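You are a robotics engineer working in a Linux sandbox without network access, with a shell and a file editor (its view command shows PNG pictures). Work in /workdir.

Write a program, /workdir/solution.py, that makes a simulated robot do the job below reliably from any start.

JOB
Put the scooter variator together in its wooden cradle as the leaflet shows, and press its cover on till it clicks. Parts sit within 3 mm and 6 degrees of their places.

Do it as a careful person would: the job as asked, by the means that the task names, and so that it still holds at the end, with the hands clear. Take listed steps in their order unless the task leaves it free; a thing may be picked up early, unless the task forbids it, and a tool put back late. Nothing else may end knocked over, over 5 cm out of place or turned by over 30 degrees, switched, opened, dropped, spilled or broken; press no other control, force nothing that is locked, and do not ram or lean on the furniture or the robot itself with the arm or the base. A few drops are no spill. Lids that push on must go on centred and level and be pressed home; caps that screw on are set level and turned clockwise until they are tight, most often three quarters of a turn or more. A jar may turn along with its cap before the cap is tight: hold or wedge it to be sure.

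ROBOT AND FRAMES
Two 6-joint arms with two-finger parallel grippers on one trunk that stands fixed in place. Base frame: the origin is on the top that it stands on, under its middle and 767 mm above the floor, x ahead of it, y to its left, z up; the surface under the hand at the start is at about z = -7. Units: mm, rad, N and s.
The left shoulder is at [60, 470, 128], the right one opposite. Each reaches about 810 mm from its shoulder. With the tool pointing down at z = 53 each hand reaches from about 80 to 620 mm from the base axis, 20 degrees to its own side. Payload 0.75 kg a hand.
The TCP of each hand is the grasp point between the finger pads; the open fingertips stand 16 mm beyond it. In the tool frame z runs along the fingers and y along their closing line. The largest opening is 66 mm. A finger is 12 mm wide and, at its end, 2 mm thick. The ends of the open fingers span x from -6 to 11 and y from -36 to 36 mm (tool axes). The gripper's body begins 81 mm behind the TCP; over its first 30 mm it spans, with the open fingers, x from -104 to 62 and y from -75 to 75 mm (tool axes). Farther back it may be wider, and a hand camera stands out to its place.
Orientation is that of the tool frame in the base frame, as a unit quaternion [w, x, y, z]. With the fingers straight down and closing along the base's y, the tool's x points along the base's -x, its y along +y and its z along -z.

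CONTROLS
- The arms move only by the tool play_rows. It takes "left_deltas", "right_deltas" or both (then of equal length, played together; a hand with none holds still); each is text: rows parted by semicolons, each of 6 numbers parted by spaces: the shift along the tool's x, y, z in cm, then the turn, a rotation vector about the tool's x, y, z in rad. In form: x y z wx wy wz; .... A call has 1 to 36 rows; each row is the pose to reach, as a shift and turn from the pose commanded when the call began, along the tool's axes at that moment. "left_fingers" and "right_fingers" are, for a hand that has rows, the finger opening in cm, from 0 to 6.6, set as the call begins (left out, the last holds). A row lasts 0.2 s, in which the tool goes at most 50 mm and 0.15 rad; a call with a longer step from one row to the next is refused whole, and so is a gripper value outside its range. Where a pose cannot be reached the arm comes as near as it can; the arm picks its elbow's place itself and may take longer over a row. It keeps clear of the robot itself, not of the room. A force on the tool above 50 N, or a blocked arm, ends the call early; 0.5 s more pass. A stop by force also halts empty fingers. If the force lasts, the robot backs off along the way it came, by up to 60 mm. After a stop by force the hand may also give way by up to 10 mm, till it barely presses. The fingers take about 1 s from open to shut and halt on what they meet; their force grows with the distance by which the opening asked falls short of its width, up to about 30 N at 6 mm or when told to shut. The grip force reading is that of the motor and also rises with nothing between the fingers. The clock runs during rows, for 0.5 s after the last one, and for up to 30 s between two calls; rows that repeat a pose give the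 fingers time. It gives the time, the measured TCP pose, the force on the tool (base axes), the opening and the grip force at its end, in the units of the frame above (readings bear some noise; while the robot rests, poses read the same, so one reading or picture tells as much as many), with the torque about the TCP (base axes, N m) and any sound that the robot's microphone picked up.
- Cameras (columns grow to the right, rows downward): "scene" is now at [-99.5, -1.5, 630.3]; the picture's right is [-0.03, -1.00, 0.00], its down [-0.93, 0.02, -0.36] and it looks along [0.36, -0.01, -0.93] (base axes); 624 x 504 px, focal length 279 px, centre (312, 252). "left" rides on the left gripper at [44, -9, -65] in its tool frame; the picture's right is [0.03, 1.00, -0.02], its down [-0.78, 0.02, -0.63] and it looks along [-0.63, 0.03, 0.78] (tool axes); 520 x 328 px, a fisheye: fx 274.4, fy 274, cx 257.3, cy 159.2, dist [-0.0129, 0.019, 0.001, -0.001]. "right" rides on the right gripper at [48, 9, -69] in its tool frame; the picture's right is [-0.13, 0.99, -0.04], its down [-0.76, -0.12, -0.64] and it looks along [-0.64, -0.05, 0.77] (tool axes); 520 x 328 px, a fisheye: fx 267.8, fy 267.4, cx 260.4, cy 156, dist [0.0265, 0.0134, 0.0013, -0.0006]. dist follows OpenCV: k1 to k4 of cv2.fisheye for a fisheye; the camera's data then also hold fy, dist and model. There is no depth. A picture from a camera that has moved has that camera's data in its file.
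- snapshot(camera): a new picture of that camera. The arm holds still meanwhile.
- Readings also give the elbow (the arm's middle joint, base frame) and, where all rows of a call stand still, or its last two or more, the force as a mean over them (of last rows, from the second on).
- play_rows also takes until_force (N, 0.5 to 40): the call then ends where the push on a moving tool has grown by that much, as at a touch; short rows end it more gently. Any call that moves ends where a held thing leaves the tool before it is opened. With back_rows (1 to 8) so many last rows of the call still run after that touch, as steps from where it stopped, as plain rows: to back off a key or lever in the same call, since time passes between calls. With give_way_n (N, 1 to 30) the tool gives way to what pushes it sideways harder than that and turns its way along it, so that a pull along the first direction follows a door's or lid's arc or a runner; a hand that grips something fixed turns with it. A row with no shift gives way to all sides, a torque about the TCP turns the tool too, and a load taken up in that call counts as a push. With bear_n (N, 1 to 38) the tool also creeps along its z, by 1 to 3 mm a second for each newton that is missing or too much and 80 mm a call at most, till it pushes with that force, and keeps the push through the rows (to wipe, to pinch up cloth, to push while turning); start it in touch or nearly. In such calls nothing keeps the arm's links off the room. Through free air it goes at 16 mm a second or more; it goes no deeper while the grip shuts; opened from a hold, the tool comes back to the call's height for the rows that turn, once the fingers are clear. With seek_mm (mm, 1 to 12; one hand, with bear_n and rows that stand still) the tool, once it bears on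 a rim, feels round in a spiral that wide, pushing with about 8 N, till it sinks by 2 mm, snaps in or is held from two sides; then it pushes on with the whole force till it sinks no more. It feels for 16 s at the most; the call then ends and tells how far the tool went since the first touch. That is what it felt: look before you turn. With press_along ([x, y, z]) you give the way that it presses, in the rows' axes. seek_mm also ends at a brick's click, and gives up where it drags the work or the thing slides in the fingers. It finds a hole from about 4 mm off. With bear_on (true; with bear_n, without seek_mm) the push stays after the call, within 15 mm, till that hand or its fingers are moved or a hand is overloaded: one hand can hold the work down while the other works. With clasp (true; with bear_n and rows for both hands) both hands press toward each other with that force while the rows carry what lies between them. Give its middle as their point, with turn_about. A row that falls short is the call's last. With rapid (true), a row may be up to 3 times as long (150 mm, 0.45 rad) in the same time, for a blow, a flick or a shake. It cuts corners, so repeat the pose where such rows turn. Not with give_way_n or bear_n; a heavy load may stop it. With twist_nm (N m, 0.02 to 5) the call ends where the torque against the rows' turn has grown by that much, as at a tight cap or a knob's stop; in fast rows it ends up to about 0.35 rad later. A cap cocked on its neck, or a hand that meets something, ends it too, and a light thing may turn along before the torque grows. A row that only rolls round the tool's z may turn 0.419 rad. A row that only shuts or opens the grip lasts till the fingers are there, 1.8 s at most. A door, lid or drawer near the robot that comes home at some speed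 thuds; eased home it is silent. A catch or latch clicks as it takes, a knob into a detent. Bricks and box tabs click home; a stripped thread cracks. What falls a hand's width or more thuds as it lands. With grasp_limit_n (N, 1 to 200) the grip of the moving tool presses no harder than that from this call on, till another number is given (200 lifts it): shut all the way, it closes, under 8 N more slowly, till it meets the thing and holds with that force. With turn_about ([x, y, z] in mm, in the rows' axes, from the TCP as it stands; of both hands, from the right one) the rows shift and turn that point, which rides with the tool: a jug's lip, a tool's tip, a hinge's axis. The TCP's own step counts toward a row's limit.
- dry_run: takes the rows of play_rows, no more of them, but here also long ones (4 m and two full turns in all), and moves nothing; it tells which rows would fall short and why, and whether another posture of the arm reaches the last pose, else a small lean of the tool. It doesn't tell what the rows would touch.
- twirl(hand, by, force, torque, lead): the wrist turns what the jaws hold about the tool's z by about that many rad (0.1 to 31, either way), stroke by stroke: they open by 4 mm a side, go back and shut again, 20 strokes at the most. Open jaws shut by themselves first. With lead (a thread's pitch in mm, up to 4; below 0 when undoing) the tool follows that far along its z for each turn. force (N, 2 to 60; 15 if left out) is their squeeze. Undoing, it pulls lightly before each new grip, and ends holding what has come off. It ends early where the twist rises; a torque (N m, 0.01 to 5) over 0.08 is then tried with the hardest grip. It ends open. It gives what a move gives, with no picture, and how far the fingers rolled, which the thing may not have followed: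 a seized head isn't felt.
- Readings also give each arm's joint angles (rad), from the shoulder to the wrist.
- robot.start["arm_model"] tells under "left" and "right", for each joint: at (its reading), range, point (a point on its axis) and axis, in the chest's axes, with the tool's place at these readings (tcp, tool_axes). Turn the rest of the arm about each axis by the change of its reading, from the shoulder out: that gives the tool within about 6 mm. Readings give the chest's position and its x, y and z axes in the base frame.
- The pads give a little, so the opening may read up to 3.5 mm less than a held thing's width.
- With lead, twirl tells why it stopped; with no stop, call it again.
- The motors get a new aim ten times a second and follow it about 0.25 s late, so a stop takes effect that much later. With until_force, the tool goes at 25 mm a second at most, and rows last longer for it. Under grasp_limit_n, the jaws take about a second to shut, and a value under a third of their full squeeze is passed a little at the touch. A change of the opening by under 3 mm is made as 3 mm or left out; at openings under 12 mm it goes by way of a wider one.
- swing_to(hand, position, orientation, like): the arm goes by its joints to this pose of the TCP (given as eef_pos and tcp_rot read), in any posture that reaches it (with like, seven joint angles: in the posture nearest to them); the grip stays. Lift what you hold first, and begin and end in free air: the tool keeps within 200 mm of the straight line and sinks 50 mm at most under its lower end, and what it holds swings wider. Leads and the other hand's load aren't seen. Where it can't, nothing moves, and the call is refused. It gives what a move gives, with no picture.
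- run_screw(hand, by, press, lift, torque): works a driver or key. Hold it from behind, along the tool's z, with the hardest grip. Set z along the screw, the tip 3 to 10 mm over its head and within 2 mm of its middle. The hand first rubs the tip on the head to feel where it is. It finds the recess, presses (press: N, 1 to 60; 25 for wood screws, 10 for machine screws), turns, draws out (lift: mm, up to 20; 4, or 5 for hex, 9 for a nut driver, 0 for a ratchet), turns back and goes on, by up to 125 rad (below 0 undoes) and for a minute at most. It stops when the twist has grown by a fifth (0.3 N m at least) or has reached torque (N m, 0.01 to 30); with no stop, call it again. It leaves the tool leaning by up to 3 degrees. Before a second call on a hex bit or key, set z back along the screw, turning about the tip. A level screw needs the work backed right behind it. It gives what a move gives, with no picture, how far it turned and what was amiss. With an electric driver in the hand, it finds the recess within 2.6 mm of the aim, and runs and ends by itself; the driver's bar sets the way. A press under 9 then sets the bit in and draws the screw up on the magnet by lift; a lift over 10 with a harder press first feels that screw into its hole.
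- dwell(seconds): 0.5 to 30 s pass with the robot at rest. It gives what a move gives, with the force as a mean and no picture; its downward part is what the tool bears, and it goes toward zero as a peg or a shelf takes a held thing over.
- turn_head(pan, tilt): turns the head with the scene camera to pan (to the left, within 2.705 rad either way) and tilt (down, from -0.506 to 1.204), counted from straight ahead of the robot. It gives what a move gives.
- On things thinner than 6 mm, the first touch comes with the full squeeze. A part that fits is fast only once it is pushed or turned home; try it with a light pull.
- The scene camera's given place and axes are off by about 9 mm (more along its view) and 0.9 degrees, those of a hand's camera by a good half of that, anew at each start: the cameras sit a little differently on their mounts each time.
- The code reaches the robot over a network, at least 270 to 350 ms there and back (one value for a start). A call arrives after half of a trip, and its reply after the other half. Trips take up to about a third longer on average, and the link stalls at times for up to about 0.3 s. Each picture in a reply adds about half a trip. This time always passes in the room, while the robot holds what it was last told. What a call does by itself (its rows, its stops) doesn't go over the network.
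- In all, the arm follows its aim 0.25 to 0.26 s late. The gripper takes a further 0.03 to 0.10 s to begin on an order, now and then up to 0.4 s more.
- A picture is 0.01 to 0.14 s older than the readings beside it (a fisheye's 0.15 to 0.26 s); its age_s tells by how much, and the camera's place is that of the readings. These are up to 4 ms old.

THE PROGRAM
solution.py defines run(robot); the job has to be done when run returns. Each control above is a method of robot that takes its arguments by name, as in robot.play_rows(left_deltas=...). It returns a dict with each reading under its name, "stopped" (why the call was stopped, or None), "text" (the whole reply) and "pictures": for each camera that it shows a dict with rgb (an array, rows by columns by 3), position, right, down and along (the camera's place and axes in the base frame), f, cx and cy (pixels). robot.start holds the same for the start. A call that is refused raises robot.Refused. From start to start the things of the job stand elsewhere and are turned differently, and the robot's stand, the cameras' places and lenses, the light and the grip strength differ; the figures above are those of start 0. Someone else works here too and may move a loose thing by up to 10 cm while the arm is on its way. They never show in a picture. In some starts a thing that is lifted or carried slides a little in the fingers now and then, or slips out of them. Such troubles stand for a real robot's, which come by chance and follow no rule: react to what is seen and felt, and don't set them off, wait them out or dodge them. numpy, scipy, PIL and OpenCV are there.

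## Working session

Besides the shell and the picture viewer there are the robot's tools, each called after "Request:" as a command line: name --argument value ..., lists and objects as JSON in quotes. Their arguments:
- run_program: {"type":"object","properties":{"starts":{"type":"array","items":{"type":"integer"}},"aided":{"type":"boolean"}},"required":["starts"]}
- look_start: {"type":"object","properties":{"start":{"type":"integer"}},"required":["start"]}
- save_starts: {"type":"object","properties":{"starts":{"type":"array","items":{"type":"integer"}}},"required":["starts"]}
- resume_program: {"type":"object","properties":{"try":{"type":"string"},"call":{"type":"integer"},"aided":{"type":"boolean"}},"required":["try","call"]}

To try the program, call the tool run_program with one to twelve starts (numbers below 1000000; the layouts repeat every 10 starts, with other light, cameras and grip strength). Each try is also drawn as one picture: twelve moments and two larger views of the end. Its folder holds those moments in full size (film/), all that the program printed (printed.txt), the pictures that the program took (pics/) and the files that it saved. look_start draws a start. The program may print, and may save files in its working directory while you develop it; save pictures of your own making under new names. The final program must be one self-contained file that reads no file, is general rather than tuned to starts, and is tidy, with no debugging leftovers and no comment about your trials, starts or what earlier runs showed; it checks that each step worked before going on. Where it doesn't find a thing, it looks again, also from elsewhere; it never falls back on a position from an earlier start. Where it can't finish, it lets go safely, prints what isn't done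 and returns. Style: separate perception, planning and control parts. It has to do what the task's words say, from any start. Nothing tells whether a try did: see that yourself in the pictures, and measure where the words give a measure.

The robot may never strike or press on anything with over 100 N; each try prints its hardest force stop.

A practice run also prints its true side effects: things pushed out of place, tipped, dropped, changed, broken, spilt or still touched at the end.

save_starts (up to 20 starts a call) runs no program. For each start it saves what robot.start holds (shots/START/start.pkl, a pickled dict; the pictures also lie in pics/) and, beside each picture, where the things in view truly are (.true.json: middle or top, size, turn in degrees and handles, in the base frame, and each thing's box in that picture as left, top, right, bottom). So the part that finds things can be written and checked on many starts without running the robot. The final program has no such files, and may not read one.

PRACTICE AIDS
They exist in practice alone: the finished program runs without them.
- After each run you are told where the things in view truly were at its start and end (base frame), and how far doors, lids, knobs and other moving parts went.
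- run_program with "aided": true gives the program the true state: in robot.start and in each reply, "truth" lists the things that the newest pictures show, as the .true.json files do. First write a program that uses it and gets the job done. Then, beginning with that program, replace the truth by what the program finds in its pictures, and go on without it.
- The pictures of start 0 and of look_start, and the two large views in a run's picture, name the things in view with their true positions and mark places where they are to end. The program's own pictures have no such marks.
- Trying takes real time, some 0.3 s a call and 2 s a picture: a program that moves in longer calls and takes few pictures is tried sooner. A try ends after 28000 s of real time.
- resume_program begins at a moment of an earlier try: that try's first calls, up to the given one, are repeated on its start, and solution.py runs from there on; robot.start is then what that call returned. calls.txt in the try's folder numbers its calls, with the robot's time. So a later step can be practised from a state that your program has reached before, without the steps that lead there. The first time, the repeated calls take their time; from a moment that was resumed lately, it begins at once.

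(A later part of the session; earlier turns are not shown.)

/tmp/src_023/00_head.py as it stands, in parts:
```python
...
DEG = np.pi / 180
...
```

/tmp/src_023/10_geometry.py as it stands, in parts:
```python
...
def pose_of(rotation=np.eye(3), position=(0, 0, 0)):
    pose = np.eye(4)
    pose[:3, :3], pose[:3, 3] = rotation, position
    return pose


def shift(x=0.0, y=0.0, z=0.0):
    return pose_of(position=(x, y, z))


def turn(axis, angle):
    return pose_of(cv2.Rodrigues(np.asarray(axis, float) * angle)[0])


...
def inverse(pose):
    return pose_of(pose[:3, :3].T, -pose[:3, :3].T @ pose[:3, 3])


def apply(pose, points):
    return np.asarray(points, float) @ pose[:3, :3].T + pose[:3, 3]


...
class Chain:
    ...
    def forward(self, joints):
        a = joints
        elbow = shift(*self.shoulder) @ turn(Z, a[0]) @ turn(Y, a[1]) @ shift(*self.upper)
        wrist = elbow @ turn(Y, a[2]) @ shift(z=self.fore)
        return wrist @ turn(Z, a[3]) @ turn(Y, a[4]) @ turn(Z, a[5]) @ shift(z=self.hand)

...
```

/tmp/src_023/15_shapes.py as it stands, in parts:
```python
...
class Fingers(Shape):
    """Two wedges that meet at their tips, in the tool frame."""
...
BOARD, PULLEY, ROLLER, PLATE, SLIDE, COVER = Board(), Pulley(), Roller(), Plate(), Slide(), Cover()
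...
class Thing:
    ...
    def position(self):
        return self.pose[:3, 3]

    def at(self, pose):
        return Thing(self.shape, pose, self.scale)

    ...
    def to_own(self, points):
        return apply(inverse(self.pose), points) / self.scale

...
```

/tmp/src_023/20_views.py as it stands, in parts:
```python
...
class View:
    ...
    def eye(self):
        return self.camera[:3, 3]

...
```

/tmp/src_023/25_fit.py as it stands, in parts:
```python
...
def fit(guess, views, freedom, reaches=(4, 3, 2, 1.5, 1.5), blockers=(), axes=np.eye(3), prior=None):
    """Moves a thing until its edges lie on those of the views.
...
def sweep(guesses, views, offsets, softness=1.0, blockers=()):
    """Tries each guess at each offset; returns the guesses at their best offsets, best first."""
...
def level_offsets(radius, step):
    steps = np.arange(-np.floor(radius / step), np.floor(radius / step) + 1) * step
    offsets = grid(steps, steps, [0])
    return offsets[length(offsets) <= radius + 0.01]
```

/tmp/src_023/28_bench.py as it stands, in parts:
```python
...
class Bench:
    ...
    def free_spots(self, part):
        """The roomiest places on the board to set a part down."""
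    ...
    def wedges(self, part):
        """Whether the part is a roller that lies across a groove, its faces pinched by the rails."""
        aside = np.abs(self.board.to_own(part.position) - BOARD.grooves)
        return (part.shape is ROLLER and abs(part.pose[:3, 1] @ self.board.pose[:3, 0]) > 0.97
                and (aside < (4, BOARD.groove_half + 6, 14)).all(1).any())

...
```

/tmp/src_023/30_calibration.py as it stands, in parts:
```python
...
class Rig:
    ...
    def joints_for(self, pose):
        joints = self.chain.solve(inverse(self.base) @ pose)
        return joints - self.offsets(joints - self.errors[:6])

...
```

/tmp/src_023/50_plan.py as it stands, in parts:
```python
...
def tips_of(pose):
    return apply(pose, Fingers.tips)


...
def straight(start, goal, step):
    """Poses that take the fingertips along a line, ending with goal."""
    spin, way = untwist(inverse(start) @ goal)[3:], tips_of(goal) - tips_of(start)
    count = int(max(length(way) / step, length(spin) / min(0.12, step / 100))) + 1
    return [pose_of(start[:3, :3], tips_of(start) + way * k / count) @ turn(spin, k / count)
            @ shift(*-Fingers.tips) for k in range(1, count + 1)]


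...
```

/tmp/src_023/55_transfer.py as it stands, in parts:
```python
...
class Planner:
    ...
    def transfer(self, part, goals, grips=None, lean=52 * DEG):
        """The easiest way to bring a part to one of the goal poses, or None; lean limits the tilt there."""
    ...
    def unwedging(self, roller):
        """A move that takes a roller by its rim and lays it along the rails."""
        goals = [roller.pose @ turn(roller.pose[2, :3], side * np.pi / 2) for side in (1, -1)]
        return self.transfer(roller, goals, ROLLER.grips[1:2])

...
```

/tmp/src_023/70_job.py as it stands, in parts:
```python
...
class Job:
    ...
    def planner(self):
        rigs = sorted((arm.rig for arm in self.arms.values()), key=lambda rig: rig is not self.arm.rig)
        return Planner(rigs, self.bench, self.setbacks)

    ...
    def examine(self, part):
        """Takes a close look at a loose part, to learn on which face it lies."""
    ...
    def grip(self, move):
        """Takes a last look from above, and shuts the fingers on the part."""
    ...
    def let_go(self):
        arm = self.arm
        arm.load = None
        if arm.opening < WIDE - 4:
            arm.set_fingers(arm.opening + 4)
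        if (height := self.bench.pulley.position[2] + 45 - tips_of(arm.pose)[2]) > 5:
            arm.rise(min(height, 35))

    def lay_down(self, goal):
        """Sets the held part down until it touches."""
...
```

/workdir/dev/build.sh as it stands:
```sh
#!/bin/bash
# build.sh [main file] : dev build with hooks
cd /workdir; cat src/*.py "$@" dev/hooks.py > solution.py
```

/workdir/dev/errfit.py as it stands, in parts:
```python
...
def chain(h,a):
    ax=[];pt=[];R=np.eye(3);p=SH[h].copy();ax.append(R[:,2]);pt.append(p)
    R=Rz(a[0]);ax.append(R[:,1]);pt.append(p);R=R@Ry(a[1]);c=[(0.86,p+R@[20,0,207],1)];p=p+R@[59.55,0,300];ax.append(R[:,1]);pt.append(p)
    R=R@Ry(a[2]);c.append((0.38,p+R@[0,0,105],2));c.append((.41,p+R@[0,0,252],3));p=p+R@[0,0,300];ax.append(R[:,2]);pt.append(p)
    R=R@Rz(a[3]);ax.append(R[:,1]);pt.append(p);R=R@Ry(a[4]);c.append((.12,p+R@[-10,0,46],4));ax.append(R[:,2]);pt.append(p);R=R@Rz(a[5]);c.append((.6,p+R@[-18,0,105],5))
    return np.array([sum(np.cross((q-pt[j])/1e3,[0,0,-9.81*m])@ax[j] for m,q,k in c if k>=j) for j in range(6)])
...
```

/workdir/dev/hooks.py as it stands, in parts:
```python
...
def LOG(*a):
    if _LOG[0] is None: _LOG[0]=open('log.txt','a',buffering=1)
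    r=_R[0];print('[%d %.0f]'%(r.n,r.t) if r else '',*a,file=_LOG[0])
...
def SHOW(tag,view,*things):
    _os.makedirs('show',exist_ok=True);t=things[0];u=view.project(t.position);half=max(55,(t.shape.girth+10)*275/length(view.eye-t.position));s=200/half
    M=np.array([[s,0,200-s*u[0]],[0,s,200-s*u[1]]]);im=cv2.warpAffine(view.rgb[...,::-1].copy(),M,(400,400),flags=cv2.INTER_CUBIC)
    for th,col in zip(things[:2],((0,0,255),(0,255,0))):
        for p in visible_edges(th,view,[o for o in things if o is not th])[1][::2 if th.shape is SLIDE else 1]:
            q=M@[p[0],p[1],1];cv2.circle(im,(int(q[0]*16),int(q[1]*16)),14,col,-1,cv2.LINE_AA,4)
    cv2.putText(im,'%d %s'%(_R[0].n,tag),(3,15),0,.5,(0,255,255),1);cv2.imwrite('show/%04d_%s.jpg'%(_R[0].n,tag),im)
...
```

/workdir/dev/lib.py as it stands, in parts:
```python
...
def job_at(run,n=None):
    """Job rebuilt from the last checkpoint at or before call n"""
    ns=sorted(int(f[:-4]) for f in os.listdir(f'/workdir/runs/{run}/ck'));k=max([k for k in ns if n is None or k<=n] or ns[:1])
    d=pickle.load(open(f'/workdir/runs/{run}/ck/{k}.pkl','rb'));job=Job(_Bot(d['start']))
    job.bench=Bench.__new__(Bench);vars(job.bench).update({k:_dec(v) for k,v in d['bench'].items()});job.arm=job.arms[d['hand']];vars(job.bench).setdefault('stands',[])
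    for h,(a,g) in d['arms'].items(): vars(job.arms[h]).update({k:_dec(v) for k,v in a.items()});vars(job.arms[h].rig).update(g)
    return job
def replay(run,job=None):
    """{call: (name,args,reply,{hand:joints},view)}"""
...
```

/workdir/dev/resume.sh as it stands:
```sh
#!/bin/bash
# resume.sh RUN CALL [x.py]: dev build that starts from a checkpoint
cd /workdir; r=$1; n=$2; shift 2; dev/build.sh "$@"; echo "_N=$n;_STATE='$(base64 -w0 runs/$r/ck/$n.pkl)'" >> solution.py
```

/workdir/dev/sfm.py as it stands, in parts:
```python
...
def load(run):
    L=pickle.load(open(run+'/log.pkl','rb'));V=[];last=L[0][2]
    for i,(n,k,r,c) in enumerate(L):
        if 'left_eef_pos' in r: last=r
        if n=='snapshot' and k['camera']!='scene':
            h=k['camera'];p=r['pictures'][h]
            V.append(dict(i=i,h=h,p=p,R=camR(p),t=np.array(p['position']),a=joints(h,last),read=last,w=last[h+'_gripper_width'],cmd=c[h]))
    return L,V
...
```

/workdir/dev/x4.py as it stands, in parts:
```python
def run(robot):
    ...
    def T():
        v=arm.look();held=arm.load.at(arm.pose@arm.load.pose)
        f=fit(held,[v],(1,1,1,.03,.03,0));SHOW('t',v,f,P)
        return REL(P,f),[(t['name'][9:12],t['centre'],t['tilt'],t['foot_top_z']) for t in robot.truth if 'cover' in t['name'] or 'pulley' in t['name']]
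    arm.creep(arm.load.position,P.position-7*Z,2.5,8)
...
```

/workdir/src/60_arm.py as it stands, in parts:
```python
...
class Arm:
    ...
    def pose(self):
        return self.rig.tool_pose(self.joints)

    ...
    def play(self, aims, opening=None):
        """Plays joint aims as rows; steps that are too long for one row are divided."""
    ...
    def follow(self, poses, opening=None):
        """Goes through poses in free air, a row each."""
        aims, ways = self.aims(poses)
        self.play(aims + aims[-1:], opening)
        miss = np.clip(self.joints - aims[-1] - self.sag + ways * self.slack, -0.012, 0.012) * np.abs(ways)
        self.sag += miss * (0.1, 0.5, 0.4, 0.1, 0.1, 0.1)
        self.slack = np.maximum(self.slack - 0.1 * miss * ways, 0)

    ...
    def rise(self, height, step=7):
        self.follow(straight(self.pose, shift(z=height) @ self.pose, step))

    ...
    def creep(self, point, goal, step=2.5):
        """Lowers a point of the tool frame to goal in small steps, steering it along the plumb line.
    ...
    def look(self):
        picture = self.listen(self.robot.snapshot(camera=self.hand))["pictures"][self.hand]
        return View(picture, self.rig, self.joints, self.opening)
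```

```bash
cd /workdir && grep -v -e creep -e clear runs/029_start77/log.txt | tr -s ' ' | cut -c1-190
```

```text
[199 0] left yaw -83 pitch 0 room 0.70 -> yaw -83 pitch 0 room 0.73 w 13.8/22.8
[201 361] hover [ 0.02 -0.32 0.17 -0. -0. 0.04] 0.91
[209 371] grip -0.4 [ 0.55 -0.02 0.19 0.27 -0.18 -0.05]
[210 371] start [ -0.01 163.4 6.02] roll 0.02 [0.5, -0.4, 5.0] [0.16, 0.1, -0.05] 13.4 [[203, 176, 13, 97, 90], [261, 183, 13, 96, 90], [363, 322, 0]]
[212 373] stroke0.1 [ 0.52 163.44 6.73] roll 0.16 [5.8, -9.0, -5.8] [-0.03, 0.59, 0.1] 14.3 [[203, 176, 13, 97, 90], [261, 183, 13, 93, 90], [363, 322, 0]]
[214 375] stroke0.4 [ 0.84 163.49 7.85] roll 0.31 [5.6, -7.9, -7.2] [-0.07, 0.49, 0.06] 15.5 [[203, 176, 13, 97, 90], [261, 183, 13, 93, 90], [363, 322, 0]]
[216 377] stroke0.7 [ -1.43 164.11 9.08] roll 0.45 [1.1, -0.9, 4.1] [0.05, 0.47, 0.19] 16.3 [[201, 176, 13, 97, 90], [258, 183, 13, 94, 90], [363, 322, 0]]
[218 380] back [ -2.04 163.79 8.36] roll 0.02 [-8.0, 10.1, 10.1] [0.09, -0.2, -0.02] 13.3 [[201, 176, 13, 97, 90], [259, 183, 13, 98, 90], [363, 322, 0]]
[220 383] lifted [ -3.85 164.74 14.97] roll 0.02 [1.4, -3.8, -13.9] [-0.23, -0.22, 0.05] 13.3 [[199, 176, 20, 97, 90], [256, 183, 20, 98, 90], [363, 322, 0]]
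[229 392] stroke1.1 [ -2.21 162.36 9.55] roll -0.12 [-3.2, 3.7, -6.1] [-0.07, -0.53, 0.02] 13.4 [[201, 174, 13, 97, 90], [259, 181, 13, 100, 90], [231, 238, 12]]
[231 395] stroke1.4 [ -2.55 162.52 10.63] roll -0.27 [-6.8, 7.2, -1.7] [-0.01, -0.52, 0.03] 14.3 [[201, 174, 13, 97, 90], [259, 181, 14, 101, 90], [231, 238, 12]]
[233 396] stroke1.7 [ -2.52 162.6 11.82] roll -0.41 [-6.8, 5.0, -1.2] [0.02, -0.45, -0.01] 14.6 [[201, 174, 13, 97, 90], [259, 181, 14, 100, 90], [231, 238, 12]]
[235 399] lifted [ -2.54 162.39 19.08] roll -0.41 [2.3, -4.8, -14.9] [-0.12, -0.36, 0.15] 14.6 [[201, 174, 21, 97, 90], [259, 181, 21, 99, 90], [231, 238, 20]]
[245 410] stroke2.1 [ -4.11 162.82 15.21] roll 0.17 [6.6, -6.6, -6.9] [0.09, 0.35, 0.08] 12.9 [[199, 174, 13, 97, 90], [257, 182, 14, 95, 90], [363, 322, 0]]
[246 413] !! play_rows stopped in row 3 (left hand): the held thing left the tool; the commanded pose is now the measured one ['stopped in row 3 (left hand): the held thing left the tool; th
[247 414] SETBACK the left arm stopped: stopped in row 3 (left hand): the held thing left the tool; the commanded pose is now the measured one
[249 417] left yaw -83 pitch 0 room 0.70 -> yaw -83 pitch 0 room 0.73 w 13.8/22.8
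[251 419] hover [-0.57 2.76 0.02 0. -0.01 -0.18] 0.91
[259 429] grip -0.4 [-0.07 0.52 1.3 0.12 0.01 0.22]
[260 429] start [-60.29 162.07 4.51] roll -0.04 [0.9, -3.3, 7.4] [0.18, 0.07, 0.02] 13.4 [[200, 174, 13, 97, 90], [258, 182, 14, 98, 90], [229, 238, 12]]
[262 431] stroke0.1 [-59.88 161.95 4.91] roll 0.10 [5.0, -9.0, -7.4] [0.07, 0.65, 0.02] 13.8 [[200, 174, 13, 94, 90], [258, 182, 14, 98, 90], [229, 238, 12]]
[264 433] stroke0.4 [-60.27 162.24 6.07] roll 0.25 [3.0, -6.3, -6.3] [0.03, 0.66, 0.08] 15.3 [[199, 174, 13, 93, 89], [257, 182, 14, 98, 90], [363, 322, 0]]
[266 435] stroke0.7 [-60.95 162.51 7.37] roll 0.39 [0.6, -0.7, 1.3] [-0.26, 0.6, 0.06] 16.3 [[198, 174, 13, 94, 90], [256, 182, 14, 98, 90], [363, 322, 0]]
[268 439] back [-62.29 162.18 7.03] roll -0.04 [-6.4, 8.9, 8.6] [0.05, -0.48, 0.08] 13.4 [[198, 174, 13, 100, 90], [256, 182, 14, 98, 90], [227, 238, 12]]
[270 441] lifted [-62.13 163.03 15.67] roll -0.04 [1.7, -3.2, -14.5] [-0.18, -0.27, 0.06] 13.3 [[198, 175, 22, 101, 90], [256, 183, 22, 99, 90], [227, 239, 21]]
[279 451] stroke1.1 [-62.03 160.61 8.47] roll -0.18 [-4.1, 4.9, -1.9] [0.01, -0.61, 0.08] 14.3 [[199, 173, 14, 102, 91], [257, 180, 14, 98, 90], [228, 237, 12]]
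[281 453] stroke1.4 [-62.3 160.54 9.43] roll -0.33 [-5.0, 4.2, -3.8] [0.02, -0.54, 0.12] 15.1 [[199, 173, 14, 102, 91], [257, 180, 14, 98, 90], [228, 237, 12]]
[283 455] stroke1.7 [-62.27 160.62 10.68] roll -0.47 [-7.4, 4.8, -0.9] [0.03, -0.53, 0.06] 15.6 [[199, 173, 14, 101, 91], [257, 180, 14, 98, 90], [228, 237, 12]]
[285 458] back [-61.66 160.36 13.15] roll -0.04 [1.0, -1.7, 3.2] [0.17, 0.31, 0.1] 13.1 [[199, 173, 14, 97, 90], [257, 180, 14, 98, 90], [228, 237, 12]]
[287 461] lifted [-61.95 160.76 23.5 ] roll -0.05 [2.0, -5.0, -13.6] [-0.18, -0.12, 0.01] 13.1 [[199, 173, 24, 98, 90], [256, 181, 24, 98, 90], [227, 237, 24]]
[297 471] stroke2.1 [-68.45 159.35 14.17] roll 0.10 [3.4, -7.9, -10.5] [0.06, 0.33, 0.14] 12.9 [[192, 171, 14, 96, 90], [250, 179, 14, 99, 90], [220, 235, 12]]
[298 474] !! play_rows stopped in row 3 (left hand): the held thing left the tool; the commanded pose is now the measured one ['stopped in row 3 (left hand): the held thing left the tool; th
[299 475] SETBACK the left arm stopped: stopped in row 3 (left hand): the held thing left the tool; the commanded pose is now the measured one
[304 485] end; cpu 1
```

```bash
cd /workdir && python3 - <<'E'
import cv2,glob,numpy as np
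fs=[glob.glob('runs/029_start77/show/%04d_*'%n)[0] for n in (260,262,264,268,279,283)]
ims=[cv2.resize(cv2.imread(f)[40:360,40:360],(400,400)) for f in fs]
cv2.imwrite('/tmp/a.png',np.vstack([np.hstack(ims[:3]),np.hstack(ims[3:])]))
E
```

```text
(no output)
```

View /tmp/a.png

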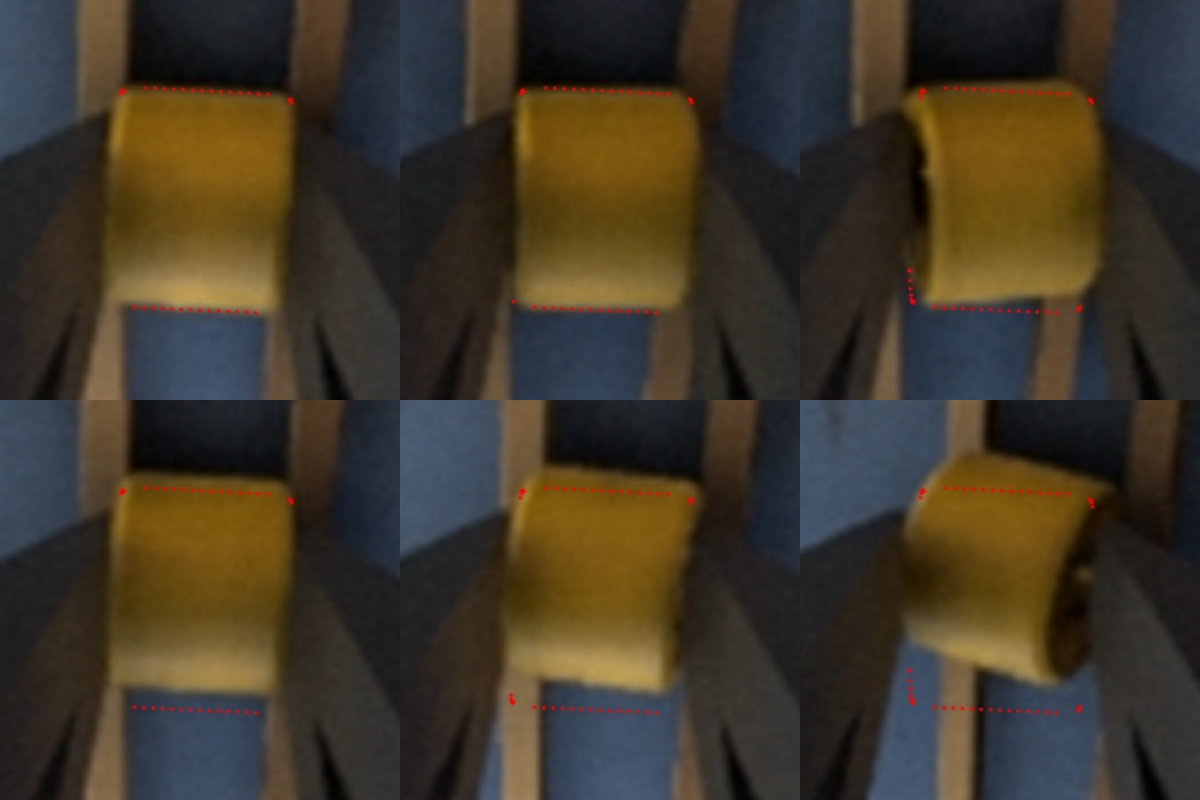

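```bash
cd /workdir && cat > /tmp/t.py <<'E'
from lib import *
j=job_at('023_start77',199);b=j.bench;R=replay('029_start77',j)
p=[p for p in b.loose if b.wedges(p)][1];ims=[]
for n,(a,k,r,q,v) in R.items():
    if v is None or n<259 or n>284: continue
    c=tips_of(v.tool);c[2]=p.position[2]
    g=sweep([p.at(pose_of(p.pose[:3,:3],c))],[v],level_offsets(4,.5))[0]
    f=fit(g,[v],(2,2,.3,.1,.1,.1));ax=b.board.pose[:3,:3].T@f.pose[:3,1];ax*=np.sign(ax[0]);h=b.board.pose[:3,:3].T@v.tool[:3,1];h*=np.sign(h[0])
    print(n,'roller yaw,tilt',ax[1:]/DEG,'hand',h[1:]/DEG,round(f.match,2),[(t['yaw'],t['tilt'],t['foot_top_z']) for t in r['truth'] if 'roller' in t['name'] and t['centre'][0]<205 and t['centre'][1]>150])
E
dev/py /tmp/t.py
```

```text
260 roller yaw,tilt [ 0.1 -1.1] hand [-0.24 -2.49] 0.91 [(97.0, 90, [4.0, 23.0])]
262 roller yaw,tilt [ 2.11 -0.09] hand [0.56 5.86] 0.92 [(94.0, 90, [4.0, 23.0])]
264 roller yaw,tilt [2.05 2.77] hand [ 0.88 14.29] 0.85 [(93.0, 89, [4.0, 23.0])]
266 roller yaw,tilt [1.19 1.88] hand [ 0.72 22.15] 0.78 [(94.0, 90, [4.0, 23.0])]
268 roller yaw,tilt [-0.57 -2.18] hand [-0.05 -2.21] 0.92 [(100.0, 90, [3.0, 23.0])]
270 roller yaw,tilt [-1.05 -4.75] hand [-0.03 -2.41] 0.51 [(101.0, 90, [12.0, 32.0])]
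279 roller yaw,tilt [-1.25 -0.8 ] hand [ -0.04 -10.52] 0.85 [(102.0, 91, [4.0, 23.0])]
281 roller yaw,tilt [ 0.18 -3.8 ] hand [ -0.09 -18.75] 0.83 [(102.0, 91, [4.0, 23.0])]
283 roller yaw,tilt [ 0.3  -0.95] hand [  0.06 -26.82] 0.78 [(101.0, 91, [4.0, 23.0])]
```

```bash
cd /workdir && cat > dev/x6.py <<'E'

def _rep(job,tag):
    arm=job.arm;r=arm.reply;v=arm.look();T=_R[0].truth
    ro=[(t['centre'][2],*t['foot_top_z'],t['yaw'],t['tilt']) for t in T if ('roller' in t['name']) and 150<t['centre'][1]<260]+[t['centre'] for t in T if 'slide' in t['name']][:1]
    LOG(tag,job.bench.board.to_own(tips_of(arm.pose)),'roll %.2f'%arm.pose[2,1],r['left_wrist_force'],r['left_torque'][1],arm.opening,[[int(x) for x in t] for t in ro])
    SHOW(tag,v,arm.load.at(arm.pose@arm.load.pose))
def _wl(self,part,amp):
    arm=self.arm;b=self.bench
    for k in range(4):
        move=self.planner.transfer(part,[shift(z=10)@part.pose],[(Y,13.6,4.6)])
        self.grip(move);_rep(self,'start');z=tips_of(arm.pose)
        up=shift(*z+5*Z)@pose_of(move.grasp[:3,:3])@shift(*-Fingers.tips);f=tips_of(up)
        arm.follow(straight(arm.pose,up,3));_rep(self,'hang')
        for i in range(2):
            arm.follow([shift(*f)@turn(b.board.pose[:3,1],a*amp)@shift(*-f)@up for a in (1,1,0,-1,-1,0)*2]);_rep(self,'wiggled')
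        arm.rise(6,3);_rep(self,'lifted')
        if arm.upward_force>-9.5:
            return self.lay_down(shift(*b.free_spots(part)[0]+8.8*Z)@pose_of(part.pose[:3,:3]))
        arm.creep(Fingers.tips,z);_rep(self,'down');self.let_go();b.loose.append(part)
def _asm(self):
    for part,amp in zip([p for p in self.bench.loose if self.bench.wedges(p)],(.07,.1)):
        try: _wl(self,part,amp)
        except Setback as e: LOG('SETBACK',e)
        self.let_go()
Job.assemble=_asm
E
dev/resume.sh 023_start77 199 dev/x6.py
```

```text
(no output)
```

Request:
resume_program --try "023_start77" --call 199 --aided true

```text
start 77: the program ran to its end; ended at 550 s after 150 calls; force stops 0; side effects: none; picture: runs/030_start77/film.png
truly, at the start (base frame, mm): yellow roller middle [203.0, 176.0, 13.0], turned 96.0 degrees; yellow roller middle [347.0, 271.0, 13.0], turned 113.0 degrees; yellow roller middle [209.0, 127.0, 13.0], turned -175.0 degrees; yellow roller middle [158.0, 254.0, 13.0], turned 146.0 degrees; yellow roller middle [261.0, 183.0, 13.0], turned 98.0 degrees; yellow roller middle [267.0, 134.0, 13.0], turned 4.0 degrees; ramp plate middle [252.0, -115.0, 20.0], turned -98.0 degrees; slide piece middle [363.0, 322.0, 0.0], turned -46.0 degrees; slide piece middle [233.0, 239.0, 12.0], turned 162.0 degrees; slide piece middle [197.0, 223.0, 12.0], turned -173.0 degrees; variator cover middle [355.0, -181.0, 19.0], turned -77.0 degrees; variator pulley middle [281.0, 19.0, 26.0], turned -83.0 degrees; blue parts board middle [281.0, 19.0, 6.0], turned -83.0 degrees; variator leaflet middle [508.0, 39.0, 125.0], turned -82.0 degrees; rag middle [306.0, -417.0, 11.0], its own corners [[300.0, -406.0, 3.0], [334.0, -428.0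, -6.0], [463.0, -383.0, -6.0], [233.0, -344.0, -1.0]], 45% lying open
truly, at the end (base frame, mm): yellow roller middle [211.0, 165.0, 13.0], turned 96.0 degrees; yellow roller middle [264.0, 19.0, 27.0], turned 157.0 degrees; yellow roller middle [290.0, -16.0, 27.0], turned -84.0 degrees; yellow roller middle [269.0, 171.0, 14.0], turned 97.0 degrees; ramp plate middle [257.0, -126.0, 20.0], turned -98.0 degrees; slide piece middle [242.0, 229.0, 12.0], turned 161.0 degrees; slide piece middle [206.0, 213.0, 12.0], turned -174.0 degrees; variator cover middle [358.0, -193.0, 19.0], turned -78.0 degrees; rag middle [306.0, -417.0, 11.0], its own corners [[300.0, -406.0, 3.0], [334.0, -428.0, -6.0], [463.0, -383.0, -6.0], [233.0, -344.0, -1.0]], 45% lying open
The variator is together, and its cover has clicked.
```

```bash
cd /workdir && grep -v -e creep -e clear runs/030_start77/log.txt | tr -s ' ' | cut -c1-170
```

```text
[201 361] hover [ 0.05 -0.47 0.13 -0. -0.02 1.03] 0.90
[209 371] grip -0.4 [ 0.26 -0.26 0.64 0.3 0.1 0.13]
[210 371] start [ -0.08 163.22 5.27] roll 0.01 [0.5, -0.8, 4.6] 0.14 13.4 [[13, 4, 23, 97, 90], [13, 4, 23, 96, 90], [363, 322, 0]]
[212 373] hang [ -2.15 164.29 5.74] roll 0.01 [3.0, -5.4, -13.7] 0.13 13.4 [[13, 4, 23, 97, 90], [14, 4, 23, 97, 90], [363, 322, 0]]
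[214 377] wiggled [ -1.61 166.47 8.85] roll 0.02 [-3.2, 7.4, -7.5] -0.22 13.3 [[14, 4, 23, 97, 90], [14, 4, 24, 98, 90], [363, 322, 0]]
[216 381] wiggled [ -0.5 165.9 10.79] roll 0.01 [-5.0, 9.7, -0.5] -0.24 13.3 [[13, 4, 23, 97, 90], [13, 3, 23, 98, 90], [363, 322, 0]]
[218 383] lifted [ -0.37 165.74 13.93] roll 0.01 [2.4, -3.8, -13.9] -0.14 13.3 [[16, 7, 26, 97, 90], [17, 7, 27, 98, 90], [363, 322, 0]]
[225 390] down [ 1.85 160.54 11.13] roll 0.03 [-1.4, 4.5, 9.2] 0.36 13.1 [[13, 4, 23, 97, 90], [14, 4, 23, 95, 90], [363, 322, 0]]
[229 396] hover [-2.92 -2.16 0.06 -0. -0. 0.02] 0.92
[237 406] grip -0.4 [ 1.01 -0.03 1.03 0.06 -0.07 0.69]
[238 406] start [ 1.92 160.99 4.84] roll 0.02 [-0.4, 0.7, 2.5] 0.21 13.4 [[13, 4, 23, 97, 90], [14, 4, 23, 95, 90], [235, 236, 12]]
[240 408] hang [ 0.47 161.43 5.55] roll 0.02 [2.1, -4.0, -16.1] -0.09 13.4 [[14, 4, 24, 97, 90], [14, 4, 24, 97, 90], [234, 237, 12]]
[242 412] wiggled [ 1.62 163.76 7.96] roll 0.02 [-6.2, 8.4, -0.3] -0.25 13.3 [[13, 4, 23, 97, 90], [14, 4, 24, 97, 90], [363, 322, 0]]
[244 416] wiggled [ 1.45 163.56 10.65] roll 0.02 [-7.0, 10.1, 1.0] -0.23 13.3 [[13, 4, 23, 97, 90], [14, 4, 24, 98, 90], [363, 322, 0]]
[246 418] lifted [ 1.3 163.44 14.67] roll 0.02 [1.8, -1.6, -14.6] -0.12 13.3 [[17, 7, 27, 97, 90], [18, 8, 28, 97, 90], [363, 322, 0]]
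[254 426] down [ 3.33 158.55 10.69] roll 0.03 [-1.7, 3.8, 13.7] 0.44 13.3 [[13, 4, 23, 97, 90], [14, 4, 24, 95, 90], [237, 234, 12]]
[258 432] hover [-1.32 -3.41 -0.01 -0. -0. 0.1 ] 0.68
[265 440] grip -0.5 [-0.05 0.17 0.05 0.1 -0.28 0.34]
[266 440] start [ 3.3 161.47 5.75] roll 0.02 [0.9, -0.4, 3.7] 0.14 13.3 [[13, 4, 23, 97, 90], [14, 4, 24, 96, 90], [237, 234, 12]]
[268 442] hang [ 2.28 161.76 8.47] roll 0.02 [0.7, -2.1, -13.6] 0.09 13.3 [[16, 6, 26, 97, 90], [16, 6, 26, 96, 90], [363, 322, 0]]
[270 446] wiggled [ 2.29 163.84 9.19] roll 0.02 [-4.9, 6.7, -8.1] -0.23 13.3 [[14, 4, 23, 97, 90], [14, 4, 24, 97, 90], [363, 322, 0]]
[272 450] wiggled [ 3.36 163.47 11.06] roll 0.02 [-6.7, 9.9, 1.4] -0.16 12.9 [[13, 4, 23, 97, 90], [14, 4, 24, 97, 90], [363, 322, 0]]
[274 452] lifted [ 3.37 163.17 15.42] roll 0.01 [0.2, -1.4, -13.4] -0.11 12.9 [[17, 7, 27, 97, 90], [18, 7, 28, 97, 90], [363, 322, 0]]
[283 462] down [ 4.45 159.23 11.17] roll 0.03 [-2.2, 6.7, 19.3] 0.36 12.9 [[13, 4, 23, 96, 90], [14, 4, 24, 95, 90], [239, 232, 12]]
[287 468] hover [-2.26 -4.64 -0.1 0. 0. -0.21] 0.63
[294 477] grip -0.5 [ 0.83 0.15 0.65 0. -0.1 0.13]
[295 477] start [ 4.53 161.46 5.1 ] roll 0.02 [1.0, -2.2, 4.7] 0.15 13.3 [[13, 4, 23, 96, 90], [14, 4, 24, 96, 90], [239, 232, 12]]
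[297 479] hang [ 3.89 161.6 7.24] roll 0.02 [1.8, -3.9, -15.5] -0.13 13.3 [[15, 6, 25, 96, 90], [16, 6, 26, 97, 90], [363, 322, 0]]
[299 483] wiggled [ 3.49 164.2 7.88] roll 0.02 [-4.0, 6.5, -3.2] -0.16 13.1 [[13, 4, 23, 97, 90], [14, 4, 24, 97, 90], [363, 322, 0]]
[301 486] wiggled [ 4.17 163.97 9.4 ] roll 0.02 [-6.3, 9.8, -0.2] -0.13 12.9 [[13, 4, 23, 96, 90], [14, 4, 24, 97, 90], [363, 322, 0]]
[303 489] lifted [ 4.16 163.57 13.7 ] roll 0.02 [2.1, -2.9, -15.2] -0.07 12.9 [[18, 8, 27, 96, 90], [18, 8, 29, 97, 90], [363, 322, 0]]
[311 497] down [ 6.24 159.5 9.57] roll 0.03 [0.6, 3.5, 11.9] 0.37 12.9 [[13, 4, 23, 96, 90], [14, 4, 24, 95, 90], [241, 230, 12]]
[317 506] hover [-1.99 -6.48 0.22 0. -0.07 -1.65] 0.62
[324 516] grip -0.5 [ 0.55 0.55 0.56 0.24 -0.24 -0.08]
[325 516] start [-51.18 161.21 4.77] roll -0.05 [1.1, -0.6, 2.6] 0.02 13.3 [[13, 4, 23, 96, 90], [14, 4, 24, 96, 90], [241, 230, 12]]
[327 518] hang [-51.58 161.73 6.78] roll -0.04 [2.4, -5.8, -13.5] -0.09 13.3 [[15, 6, 25, 97, 90], [16, 6, 27, 96, 90], [240, 231, 14]]
[329 521] wiggled [-51.89 163.17 8.65] roll -0.04 [-4.1, 8.6, -5.5] -0.41 12.9 [[13, 3, 23, 98, 90], [14, 4, 24, 97, 90], [240, 232, 12]]
[331 526] wiggled [-51.74 162.81 10.6 ] roll -0.04 [-4.5, 9.2, -0.5] -0.37 12.9 [[13, 3, 23, 98, 90], [14, 4, 24, 97, 90], [240, 232, 12]]
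[333 528] lifted [-51.48 162.68 13.76] roll -0.04 [1.0, -1.0, -13.8] -0.25 12.9 [[17, 6, 27, 98, 90], [17, 7, 28, 96, 90], [240, 232, 15]]
[341 536] down [-50.52 159.04 10.51] roll -0.03 [-1.9, 5.5, 16.5] 0.17 12.9 [[13, 4, 23, 96, 90], [14, 4, 24, 97, 90], [242, 229, 12]]
[345 542] hover [-3.51 -3.45 0.14 0. -0.07 -1.64] 0.29
[345 542] SETBACK the roller is no longer where it was
[349 550] end; cpu 2
```

```bash
cd /workdir && cat > dev/x6.py <<'E'

def _rep(job,tag):
    arm=job.arm;r=arm.reply;v=arm.look();T=_R[0].truth
    ro=[(t['centre'][1],t['centre'][2]) for t in T if ('roller' in t['name'] or 'slide' in t['name']) and 150<t['centre'][1]<260]
    LOG(tag,job.bench.board.to_own(tips_of(arm.pose)-8*arm.pose[:3,2]),'roll %.2f'%arm.pose[2,1],r['left_wrist_force'],arm.opening,[[int(x) for x in t] for t in ro])
    SHOW(tag,v,arm.load.at(arm.pose@arm.load.pose))
def _bear(arm,force,motion=np.eye(4)):
    levers=np.array([arm.chain.forward(arm.joints+n)-arm.chain.forward(arm.joints) for n in np.eye(6)/1000])[:,:3,3]
    more=0.6*levers@(force+arm.reply['left_wrist_force'])/arm.stiffness
    arm.play([arm.aim+more+arm.rig.joints_for(motion@arm.pose)-arm.rig.joints_for(arm.pose)])
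def _wl(self,part,push,down):
    arm=self.arm;b=self.bench
    for k in range(4):
        part=self.examine(part)
        move=self.planner.unwedging(part);move.grasp=shift(z=-5.5)@move.grasp
        self.grip(move);_rep(self,'start');along=-b.board.pose[:3,1];axis=np.cross(Z,along);F=push*along-down*Z
        c0=apply(arm.pose,arm.load.position);f0=apply(inverse(arm.pose),tips_of(arm.pose)+9*along)
        for i in range(3): _bear(arm,F*(i>0)-down*Z*(i==0))
        _rep(self,'pre')
        for i in range(8):
            f=apply(arm.pose,f0);_bear(arm,F,shift(*f)@turn(axis,.05)@shift(*-f))
            gone=(apply(arm.pose,arm.load.position)-c0)@along>9
            if i%2 or gone: _rep(self,'stroke%d.%d'%(k,i))
            if gone: break
        arm.play(np.linspace(arm.aim,arm.joints-arm.sag,5));z=tips_of(arm.pose);c=apply(arm.pose,arm.load.position)
        arm.rise(10,3);_rep(self,'lifted')
        if arm.upward_force>-9.5:
            return self.lay_down(shift(z=1.5)@move.goal)
        arm.creep(Fingers.tips,z);self.let_go();part=part.at(pose_of(part.pose[:3,:3],c));b.loose.append(part)
def _asm(self):
    for part,F in zip([p for p in self.bench.loose if self.bench.wedges(p)],((26,24),(33,20))):
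        try: _wl(self,part,*F)
        except Setback as e: LOG('SETBACK',e)
        self.let_go()
Job.assemble=_asm
E
dev/resume.sh 023_start77 199 dev/x6.py
```

```text
(no output)
```

Request:
resume_program --try "023_start77" --call 199 --aided true

```text
start 77: the program ran to its end; ended at 591 s after 168 calls; force stops 0; side effects: none; picture: runs/031_start77/film.png
truly, at the start (base frame, mm): yellow roller middle [203.0, 176.0, 13.0], turned 96.0 degrees; yellow roller middle [347.0, 271.0, 13.0], turned 113.0 degrees; yellow roller middle [209.0, 127.0, 13.0], turned -175.0 degrees; yellow roller middle [158.0, 254.0, 13.0], turned 146.0 degrees; yellow roller middle [261.0, 183.0, 13.0], turned 98.0 degrees; yellow roller middle [267.0, 134.0, 13.0], turned 4.0 degrees; ramp plate middle [252.0, -115.0, 20.0], turned -98.0 degrees; slide piece middle [363.0, 322.0, 0.0], turned -46.0 degrees; slide piece middle [233.0, 239.0, 12.0], turned 162.0 degrees; slide piece middle [197.0, 223.0, 12.0], turned -173.0 degrees; variator cover middle [355.0, -181.0, 19.0], turned -77.0 degrees; variator pulley middle [281.0, 19.0, 26.0], turned -83.0 degrees; blue parts board middle [281.0, 19.0, 6.0], turned -83.0 degrees; variator leaflet middle [508.0, 39.0, 125.0], turned -82.0 degrees; rag middle [306.0, -417.0, 11.0], its own corners [[300.0, -406.0, 3.0], [334.0, -428.0, -6.0], [463.0, -383.0, -6.0], [233.0, -344.0, -1.0]], 45% lying open
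truly, at the end (base frame, mm): yellow roller middle [198.0, 130.0, 13.0], turned 97.0 degrees; yellow roller middle [253.0, -15.0, 27.0], turned 157.0 degrees; yellow roller middle [296.0, -11.0, 27.0], turned 38.0 degrees; yellow roller middle [280.0, -51.0, 27.0], turned 110.0 degrees; yellow roller middle [256.0, 136.0, 14.0], turned 97.0 degrees; yellow roller middle [300.0, -35.0, 27.0], turned -23.0 degrees; ramp plate middle [248.0, -160.0, 20.0], turned -97.0 degrees; slide piece middle [363.0, 322.0, 0.0], turned -46.0 degrees; slide piece middle [228.0, 194.0, 12.0], turned 162.0 degrees; slide piece middle [193.0, 178.0, 12.0], turned -173.0 degrees; variator cover middle [351.0, -226.0, 19.0], turned -77.0 degrees; rag middle [307.0, -418.0, 9.0], its own corners [[299.0, -406.0, 3.0], [334.0, -428.0, -6.0], [465.0, -381.0, -5.0], [234.0, -351.0, -2.0]], 45% lying open
The variator is together, and its cover has clicked.
```

```bash
cd /workdir && grep -v -e creep -e clear -e hover runs/031_start77/log.txt | tr -s ' ' | cut -c1-170
```

```text
[205 368] examined [ -0.25 162.68 9.78] [ 0. -0.01 1. ] 0.76
[214 381] grip -1.3 [ 0.07 -0.5 -1.42 0.34 0.14 0.18]
[215 381] start [ -0.42 162.45 10.67] roll -0.00 [-0.3, -0.9, 5.6] 16.3 [[175, 13], [182, 13], [238, 12], [223, 12]]
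[219 384] pre [ -0.58 162.15 10.41] roll 0.00 [-3.6, 21.5, 20.2] 16.3 [[175, 13], [182, 13], [238, 12], [223, 12]]
[222 387] stroke0.1 [ -2.1 155.56 9.92] roll 0.09 [-1.1, 20.4, 20.9] 16.3 [[168, 13], [175, 13], [232, 12], [216, 12]]
[224 389] stroke0.2 [ -3.64 150.63 9.56] roll 0.13 [0.9, 16.3, 20.1] 16.3 [[163, 13], [170, 13], [226, 12], [211, 12]]
[227 393] lifted [ -3.99 150.31 13.87] roll 0.14 [3.4, -5.1, -12.6] 16.2 [[163, 17], [169, 17], [226, 16], [210, 16]]
[241 414] examined [ -3.07 150.06 10.03] [0. 0.02 1. ] 0.81
[250 429] grip -1.3 [ 0.54 0.27 0.88 -0.11 0.11 0.02]
[251 429] start [ -3.12 150.46 8.65] roll 0.00 [1.1, -0.6, 5.1] 16.3 [[163, 13], [169, 13], [226, 12], [211, 12]]
[255 432] pre [ -3.35 150.29 8.43] roll 0.00 [-3.0, 19.3, 23.6] 16.3 [[163, 13], [169, 13], [226, 12], [211, 12]]
[257 434] stroke1.0 [ -7.34 139.32 8.57] roll 0.02 [0.1, 11.8, 10.6] 16.3 [[151, 13], [158, 13], [215, 12], [199, 12]]
[260 438] lifted [ -8.91 139.54 12.3 ] roll 0.04 [2.0, -5.0, -13.8] 16.3 [[151, 17], [158, 17], [215, 16], [199, 16]]
[276 461] examined [ -5.99 138.6 10.11] [ 0. -0. 1.] 0.81
[285 476] grip -1.3 [-0.14 0.61 -1.58 -0.06 0.07 -0.59]
[286 476] start [ -5.81 139.18 11.12] roll 0.00 [-0.5, 2.2, 9.9] 16.3 [[151, 13], [158, 14], [215, 12], [199, 12]]
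[290 480] pre [ -5.95 138.95 10.92] roll 0.00 [-2.0, 20.7, 21.2] 16.3 [[151, 13], [158, 13], [215, 12], [199, 12]]
[292 481] stroke2.0 [ -9.25 128.9 10.78] roll 0.02 [0.1, 13.6, 11.8] 16.3 [[204, 12], [189, 12]]
[295 485] lifted [-10.79 130.1 13.42] roll 0.04 [1.7, -2.4, -13.9] 16.3 [[205, 15], [189, 15]]
[312 509] examined [ -8.82 126.99 10.12] [-0. 0.01 1. ] 0.80
[322 525] grip -1.3 [ 0.64 0.34 1.23 -0.04 0.34 -0.35]
[323 525] start [ -9.4 127.61 8.37] roll 0.00 [-0.4, 1.8, 4.2] 16.3 [[203, 12], [187, 12]]
[327 529] pre [ -9.45 127.43 8.14] roll 0.00 [-1.1, 18.5, 22.1] 16.2 [[203, 12], [187, 12]]
[330 531] stroke3.1 [-11.73 118.49 9.11] roll 0.08 [-2.5, 23.4, 24.7] 16.5 [[194, 12], [178, 12]]
[333 536] lifted [-13.37 120.21 11.02] roll 0.09 [2.1, -4.2, -13.6] 16.3 [[196, 14], [180, 14]]
[352 566] examined [-67.39 166.83 9.19] [0. 0.02 1. ] 0.49
[362 579] grip 3.5 [ 0.7 1.94 -0.15 0.1 -0.07 1.18]
[362 579] SETBACK the fingers missed the roller
[367 590] end; cpu 4
```

```bash
cd /workdir && cat > dev/x6.py <<'E'

def _rep(job,tag):
    arm=job.arm;r=arm.reply;v=arm.look();T=_R[0].truth
    ro=[(t['centre'][1],t['centre'][2],*(np.diff(t['foot_top_z']) if 'roller' in t['name'] else ())) for t in T if ('roller' in t['name'] or 'slide' in t['name']) and 150<t['centre'][1]<260]
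    LOG(tag,job.bench.board.to_own(apply(arm.pose,arm.load.position)),arm.pose[2,:2],r['left_wrist_force'],r['left_torque'],arm.opening,[[int(x) for x in t] for t in ro])
    SHOW(tag,v,arm.load.at(arm.pose@arm.load.pose))
def _try(self,part,grip,seq):
    arm=self.arm;b=self.bench
    move=self.planner.transfer(part,[shift(z=10)@part.pose],[grip])
    self.grip(move);_rep(self,'start');up=arm.pose;f=apply(up,arm.load.position)-5.7*Z;B=b.board.pose[:3,:3]
    for r,t,y in seq:
        arm.follow(straight(arm.pose,shift(*f)@turn(B[:,2],y)@turn(B[:,1],t)@turn(B[:,0],r)@shift(*-f)@up,6));_rep(self,'r%g_t%g_y%g'%(r,t,y))
    self.let_go();b.loose.append(part)
def _asm(self):
    A,B=[p for p in self.bench.loose if self.bench.wedges(p)];face=(Y,13.6,3.0);rim=ROLLER.grips[1]
    for part,grip,seq in ((A,face,((.25,0,0),(.5,0,0),(0,0,0))),(B,face,((0,.1,0),(.25,.12,0),(.5,.14,0),(0,.14,0))),
                          (A,rim,((.2,.15,0),(.4,.3,0),(0,0,0))),(B,rim,((0,0,.06),(.4,0,.06),(.4,0,-.06),(0,0,-.06)))):
        try: _try(self,part,grip,seq)
        except Setback as e: LOG('SETBACK',e);self.let_go();self.bench.loose.append(part)
Job.assemble=_asm
E
dev/resume.sh 023_start77 199 dev/x6.py
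```

```text
(no output)
```

Request:
resume_program --try "023_start77" --call 199 --aided true

```text
start 77: the program ran to its end; ended at 467 s after 81 calls; force stops 0; side effects: none; picture: runs/032_start77/film.png
truly, at the start (base frame, mm): yellow roller middle [203.0, 176.0, 13.0], turned 96.0 degrees; yellow roller middle [347.0, 271.0, 13.0], turned 113.0 degrees; yellow roller middle [209.0, 127.0, 13.0], turned -175.0 degrees; yellow roller middle [158.0, 254.0, 13.0], turned 146.0 degrees; yellow roller middle [261.0, 183.0, 13.0], turned 98.0 degrees; yellow roller middle [267.0, 134.0, 13.0], turned 4.0 degrees; ramp plate middle [252.0, -115.0, 20.0], turned -98.0 degrees; slide piece middle [363.0, 322.0, 0.0], turned -46.0 degrees; slide piece middle [233.0, 239.0, 12.0], turned 162.0 degrees; slide piece middle [197.0, 223.0, 12.0], turned -173.0 degrees; variator cover middle [355.0, -181.0, 19.0], turned -77.0 degrees; variator pulley middle [281.0, 19.0, 26.0], turned -83.0 degrees; blue parts board middle [281.0, 19.0, 6.0], turned -83.0 degrees; variator leaflet middle [508.0, 39.0, 125.0], turned -82.0 degrees; rag middle [306.0, -417.0, 11.0], its own corners [[300.0, -406.0, 3.0], [334.0, -428.0, -6.0], [463.0, -383.0, -6.0], [233.0, -344.0, -1.0]], 45% lying open
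truly, at the end (base frame, mm): yellow roller middle [203.0, 175.0, 13.0], turned 97.0 degrees; yellow roller middle [257.0, 29.0, 27.0], turned 157.0 degrees; yellow roller middle [300.0, 34.0, 27.0], turned 38.0 degrees; yellow roller middle [284.0, -6.0, 27.0], turned -83.0 degrees; yellow roller middle [261.0, 182.0, 13.0], turned 97.0 degrees; yellow roller middle [304.0, 10.0, 27.0], turned -23.0 degrees; ramp plate middle [252.0, -116.0, 20.0], turned -98.0 degrees; slide piece middle [233.0, 239.0, 12.0], turned 162.0 degrees; slide piece middle [197.0, 223.0, 12.0], turned -173.0 degrees; variator cover middle [355.0, -181.0, 19.0], turned -77.0 degrees; rag middle [306.0, -417.0, 11.0], its own corners [[300.0, -406.0, 3.0], [334.0, -428.0, -6.0], [463.0, -383.0, -6.0], [233.0, -344.0, -1.0]], 45% lying open
The variator is together, and its cover has clicked.
```

```bash
cd /workdir && grep -v -e creep -e clear -e hover runs/032_start77/log.txt | tr -s ' ' | cut -c1-170
```

```text
[209 371] grip -0.5 [ 0.4 -0.25 0.56 0.18 -0.17 0.41]
[210 371] start [ -0.28 162.86 10.41] [-0. 0.02] [0.1, 1.2, 3.8] [-0.07, -0.03, -0.09] 13.3 [[176, 13, 19], [183, 13, 19], [239, 12], [223, 12]]
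[212 373] r0.25_t0_y0 [ -0.22 162.75 10.39] [0.25 0.02] [-4.5, 7.0, 3.1] [-0.16, 0.18, 0.02] 13.3 [[176, 13, 19], [182, 13, 20], [239, 12], [223, 12]]
[214 376] r0.5_t0_y0 [ -0.32 162.1 10.31] [0.48 0.02] [-4.2, 9.0, 5.9] [-0.21, 0.3, 0.1] 13.3 [[175, 13, 19], [182, 13, 21], [239, 12], [223, 12]]
[216 380] r0_t0_y0 [ -0.04 162.37 10.28] [0. 0.02] [5.3, -7.6, -3.9] [0.13, 0.2, -0.16] 13.3 [[175, 13, 19], [182, 13, 20], [239, 12], [223, 12]]
[227 395] grip -0.4 [-0.04 0.41 0.24 0.08 -0.1 0.05]
[228 395] start [-57.4 162.8 10.05] [-0. -0.04] [1.0, -0.8, 6.4] [0.18, -0.01, -0.05] 13.4 [[175, 13, 19], [182, 13, 20], [239, 12], [223, 12]]
[230 397] r0_t0.1_y0 [-57.47 162.68 10.33] [ 0. -0.14] [-5.9, 9.3, 3.0] [0.08, -0.6, 0.01] 13.9 [[175, 13, 20], [182, 13, 20], [239, 12], [223, 12]]
[232 399] r0.25_t0.12_y0 [-57.58 162.37 10.6 ] [ 0.25 -0.16] [-6.4, 9.0, 7.6] [-0.05, -0.3, -0.03] 14.1 [[175, 13, 21], [182, 13, 20], [239, 12], [223, 12]]
[234 402] r0.5_t0.14_y0 [-57.35 161.46 10.81] [ 0.48 -0.17] [-5.1, 10.0, 10.2] [0.05, -0.25, 0.01] 14.5 [[175, 13, 21], [182, 13, 20], [239, 12], [223, 12]]
[236 405] r0_t0.14_y0 [-57.43 161.5 10.93] [-0. -0.18] [2.4, -6.7, 0.5] [0.25, -0.12, 0.1] 14.3 [[175, 13, 20], [182, 13, 20], [239, 12], [223, 12]]
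[247 422] grip -1.1 [ 0.26 0.06 0.49 0.04 0.32 -0.13]
[248 422] start [ -0.69 162.63 10.27] [ 0.01 -0. ] [1.1, -0.3, 6.6] [0.14, 0.16, 0.09] 16.5 [[175, 13, 20], [182, 13, 20], [239, 12], [223, 12]]
[250 424] r0.2_t0.15_y0 [ -0.41 162.1 10.01] [0.17 0.19] [-4.9, 7.0, 4.7] [-0.12, -0.14, 0.38] 16.2 [[175, 13, 20], [182, 13, 21], [239, 12], [223, 12]]
[252 427] r0.4_t0.3_y0 [ -0.43 161.88 10.08] [0.3 0.38] [-8.7, 8.6, 5.5] [-0.04, -0.24, 0.67] 17.0 [[175, 13, 20], [182, 13, 21], [239, 12], [223, 12]]
[254 430] r0_t0_y0 [ -0.58 162.45 9.95] [ 0.01 -0. ] [5.6, -6.3, -5.0] [0.08, 0.17, 0.18] 16.3 [[175, 13, 20], [182, 13, 20], [239, 12], [223, 12]]
[266 446] grip -1.3 [0.47 0.12 0.73 0.17 0.38 0.17]
[267 446] start [-57.43 162.42 9.84] [ 0.01 -0.01] [1.4, -2.7, 6.3] [0.12, 0.15, 0.0] 16.3 [[175, 13, 20], [182, 13, 20], [239, 12], [223, 12]]
[269 448] r0_t0_y0.06 [-57.34 162.5 10. ] [ 0.01 -0.01] [-0.1, 1.3, -0.2] [-0.03, 0.04, -0.37] 16.3 [[175, 13, 20], [182, 13, 20], [239, 12], [223, 12]]
[271 451] r0.4_t0_y0.06 [-57.38 162.4 8.31] [0.01 0.39] [-4.4, 11.6, 0.3] [-0.1, -0.02, -0.25] 16.3 [[174, 13, 21], [182, 13, 20], [239, 12], [223, 12]]
[273 453] r0.4_t0_y-0.06 [-57.44 162.27 8.54] [0. 0.4] [1.7, -2.3, -7.6] [0.15, 0.08, 0.49] 16.3 [[174, 13, 21], [182, 13, 20], [239, 12], [223, 12]]
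[275 456] r0_t0_y-0.06 [-57.42 162.29 10.84] [ 0. -0.01] [4.1, -8.3, -6.9] [0.17, -0.01, 0.31] 16.5 [[175, 13, 20], [182, 13, 20], [239, 12], [223, 12]]
[280 467] end; cpu 1
```

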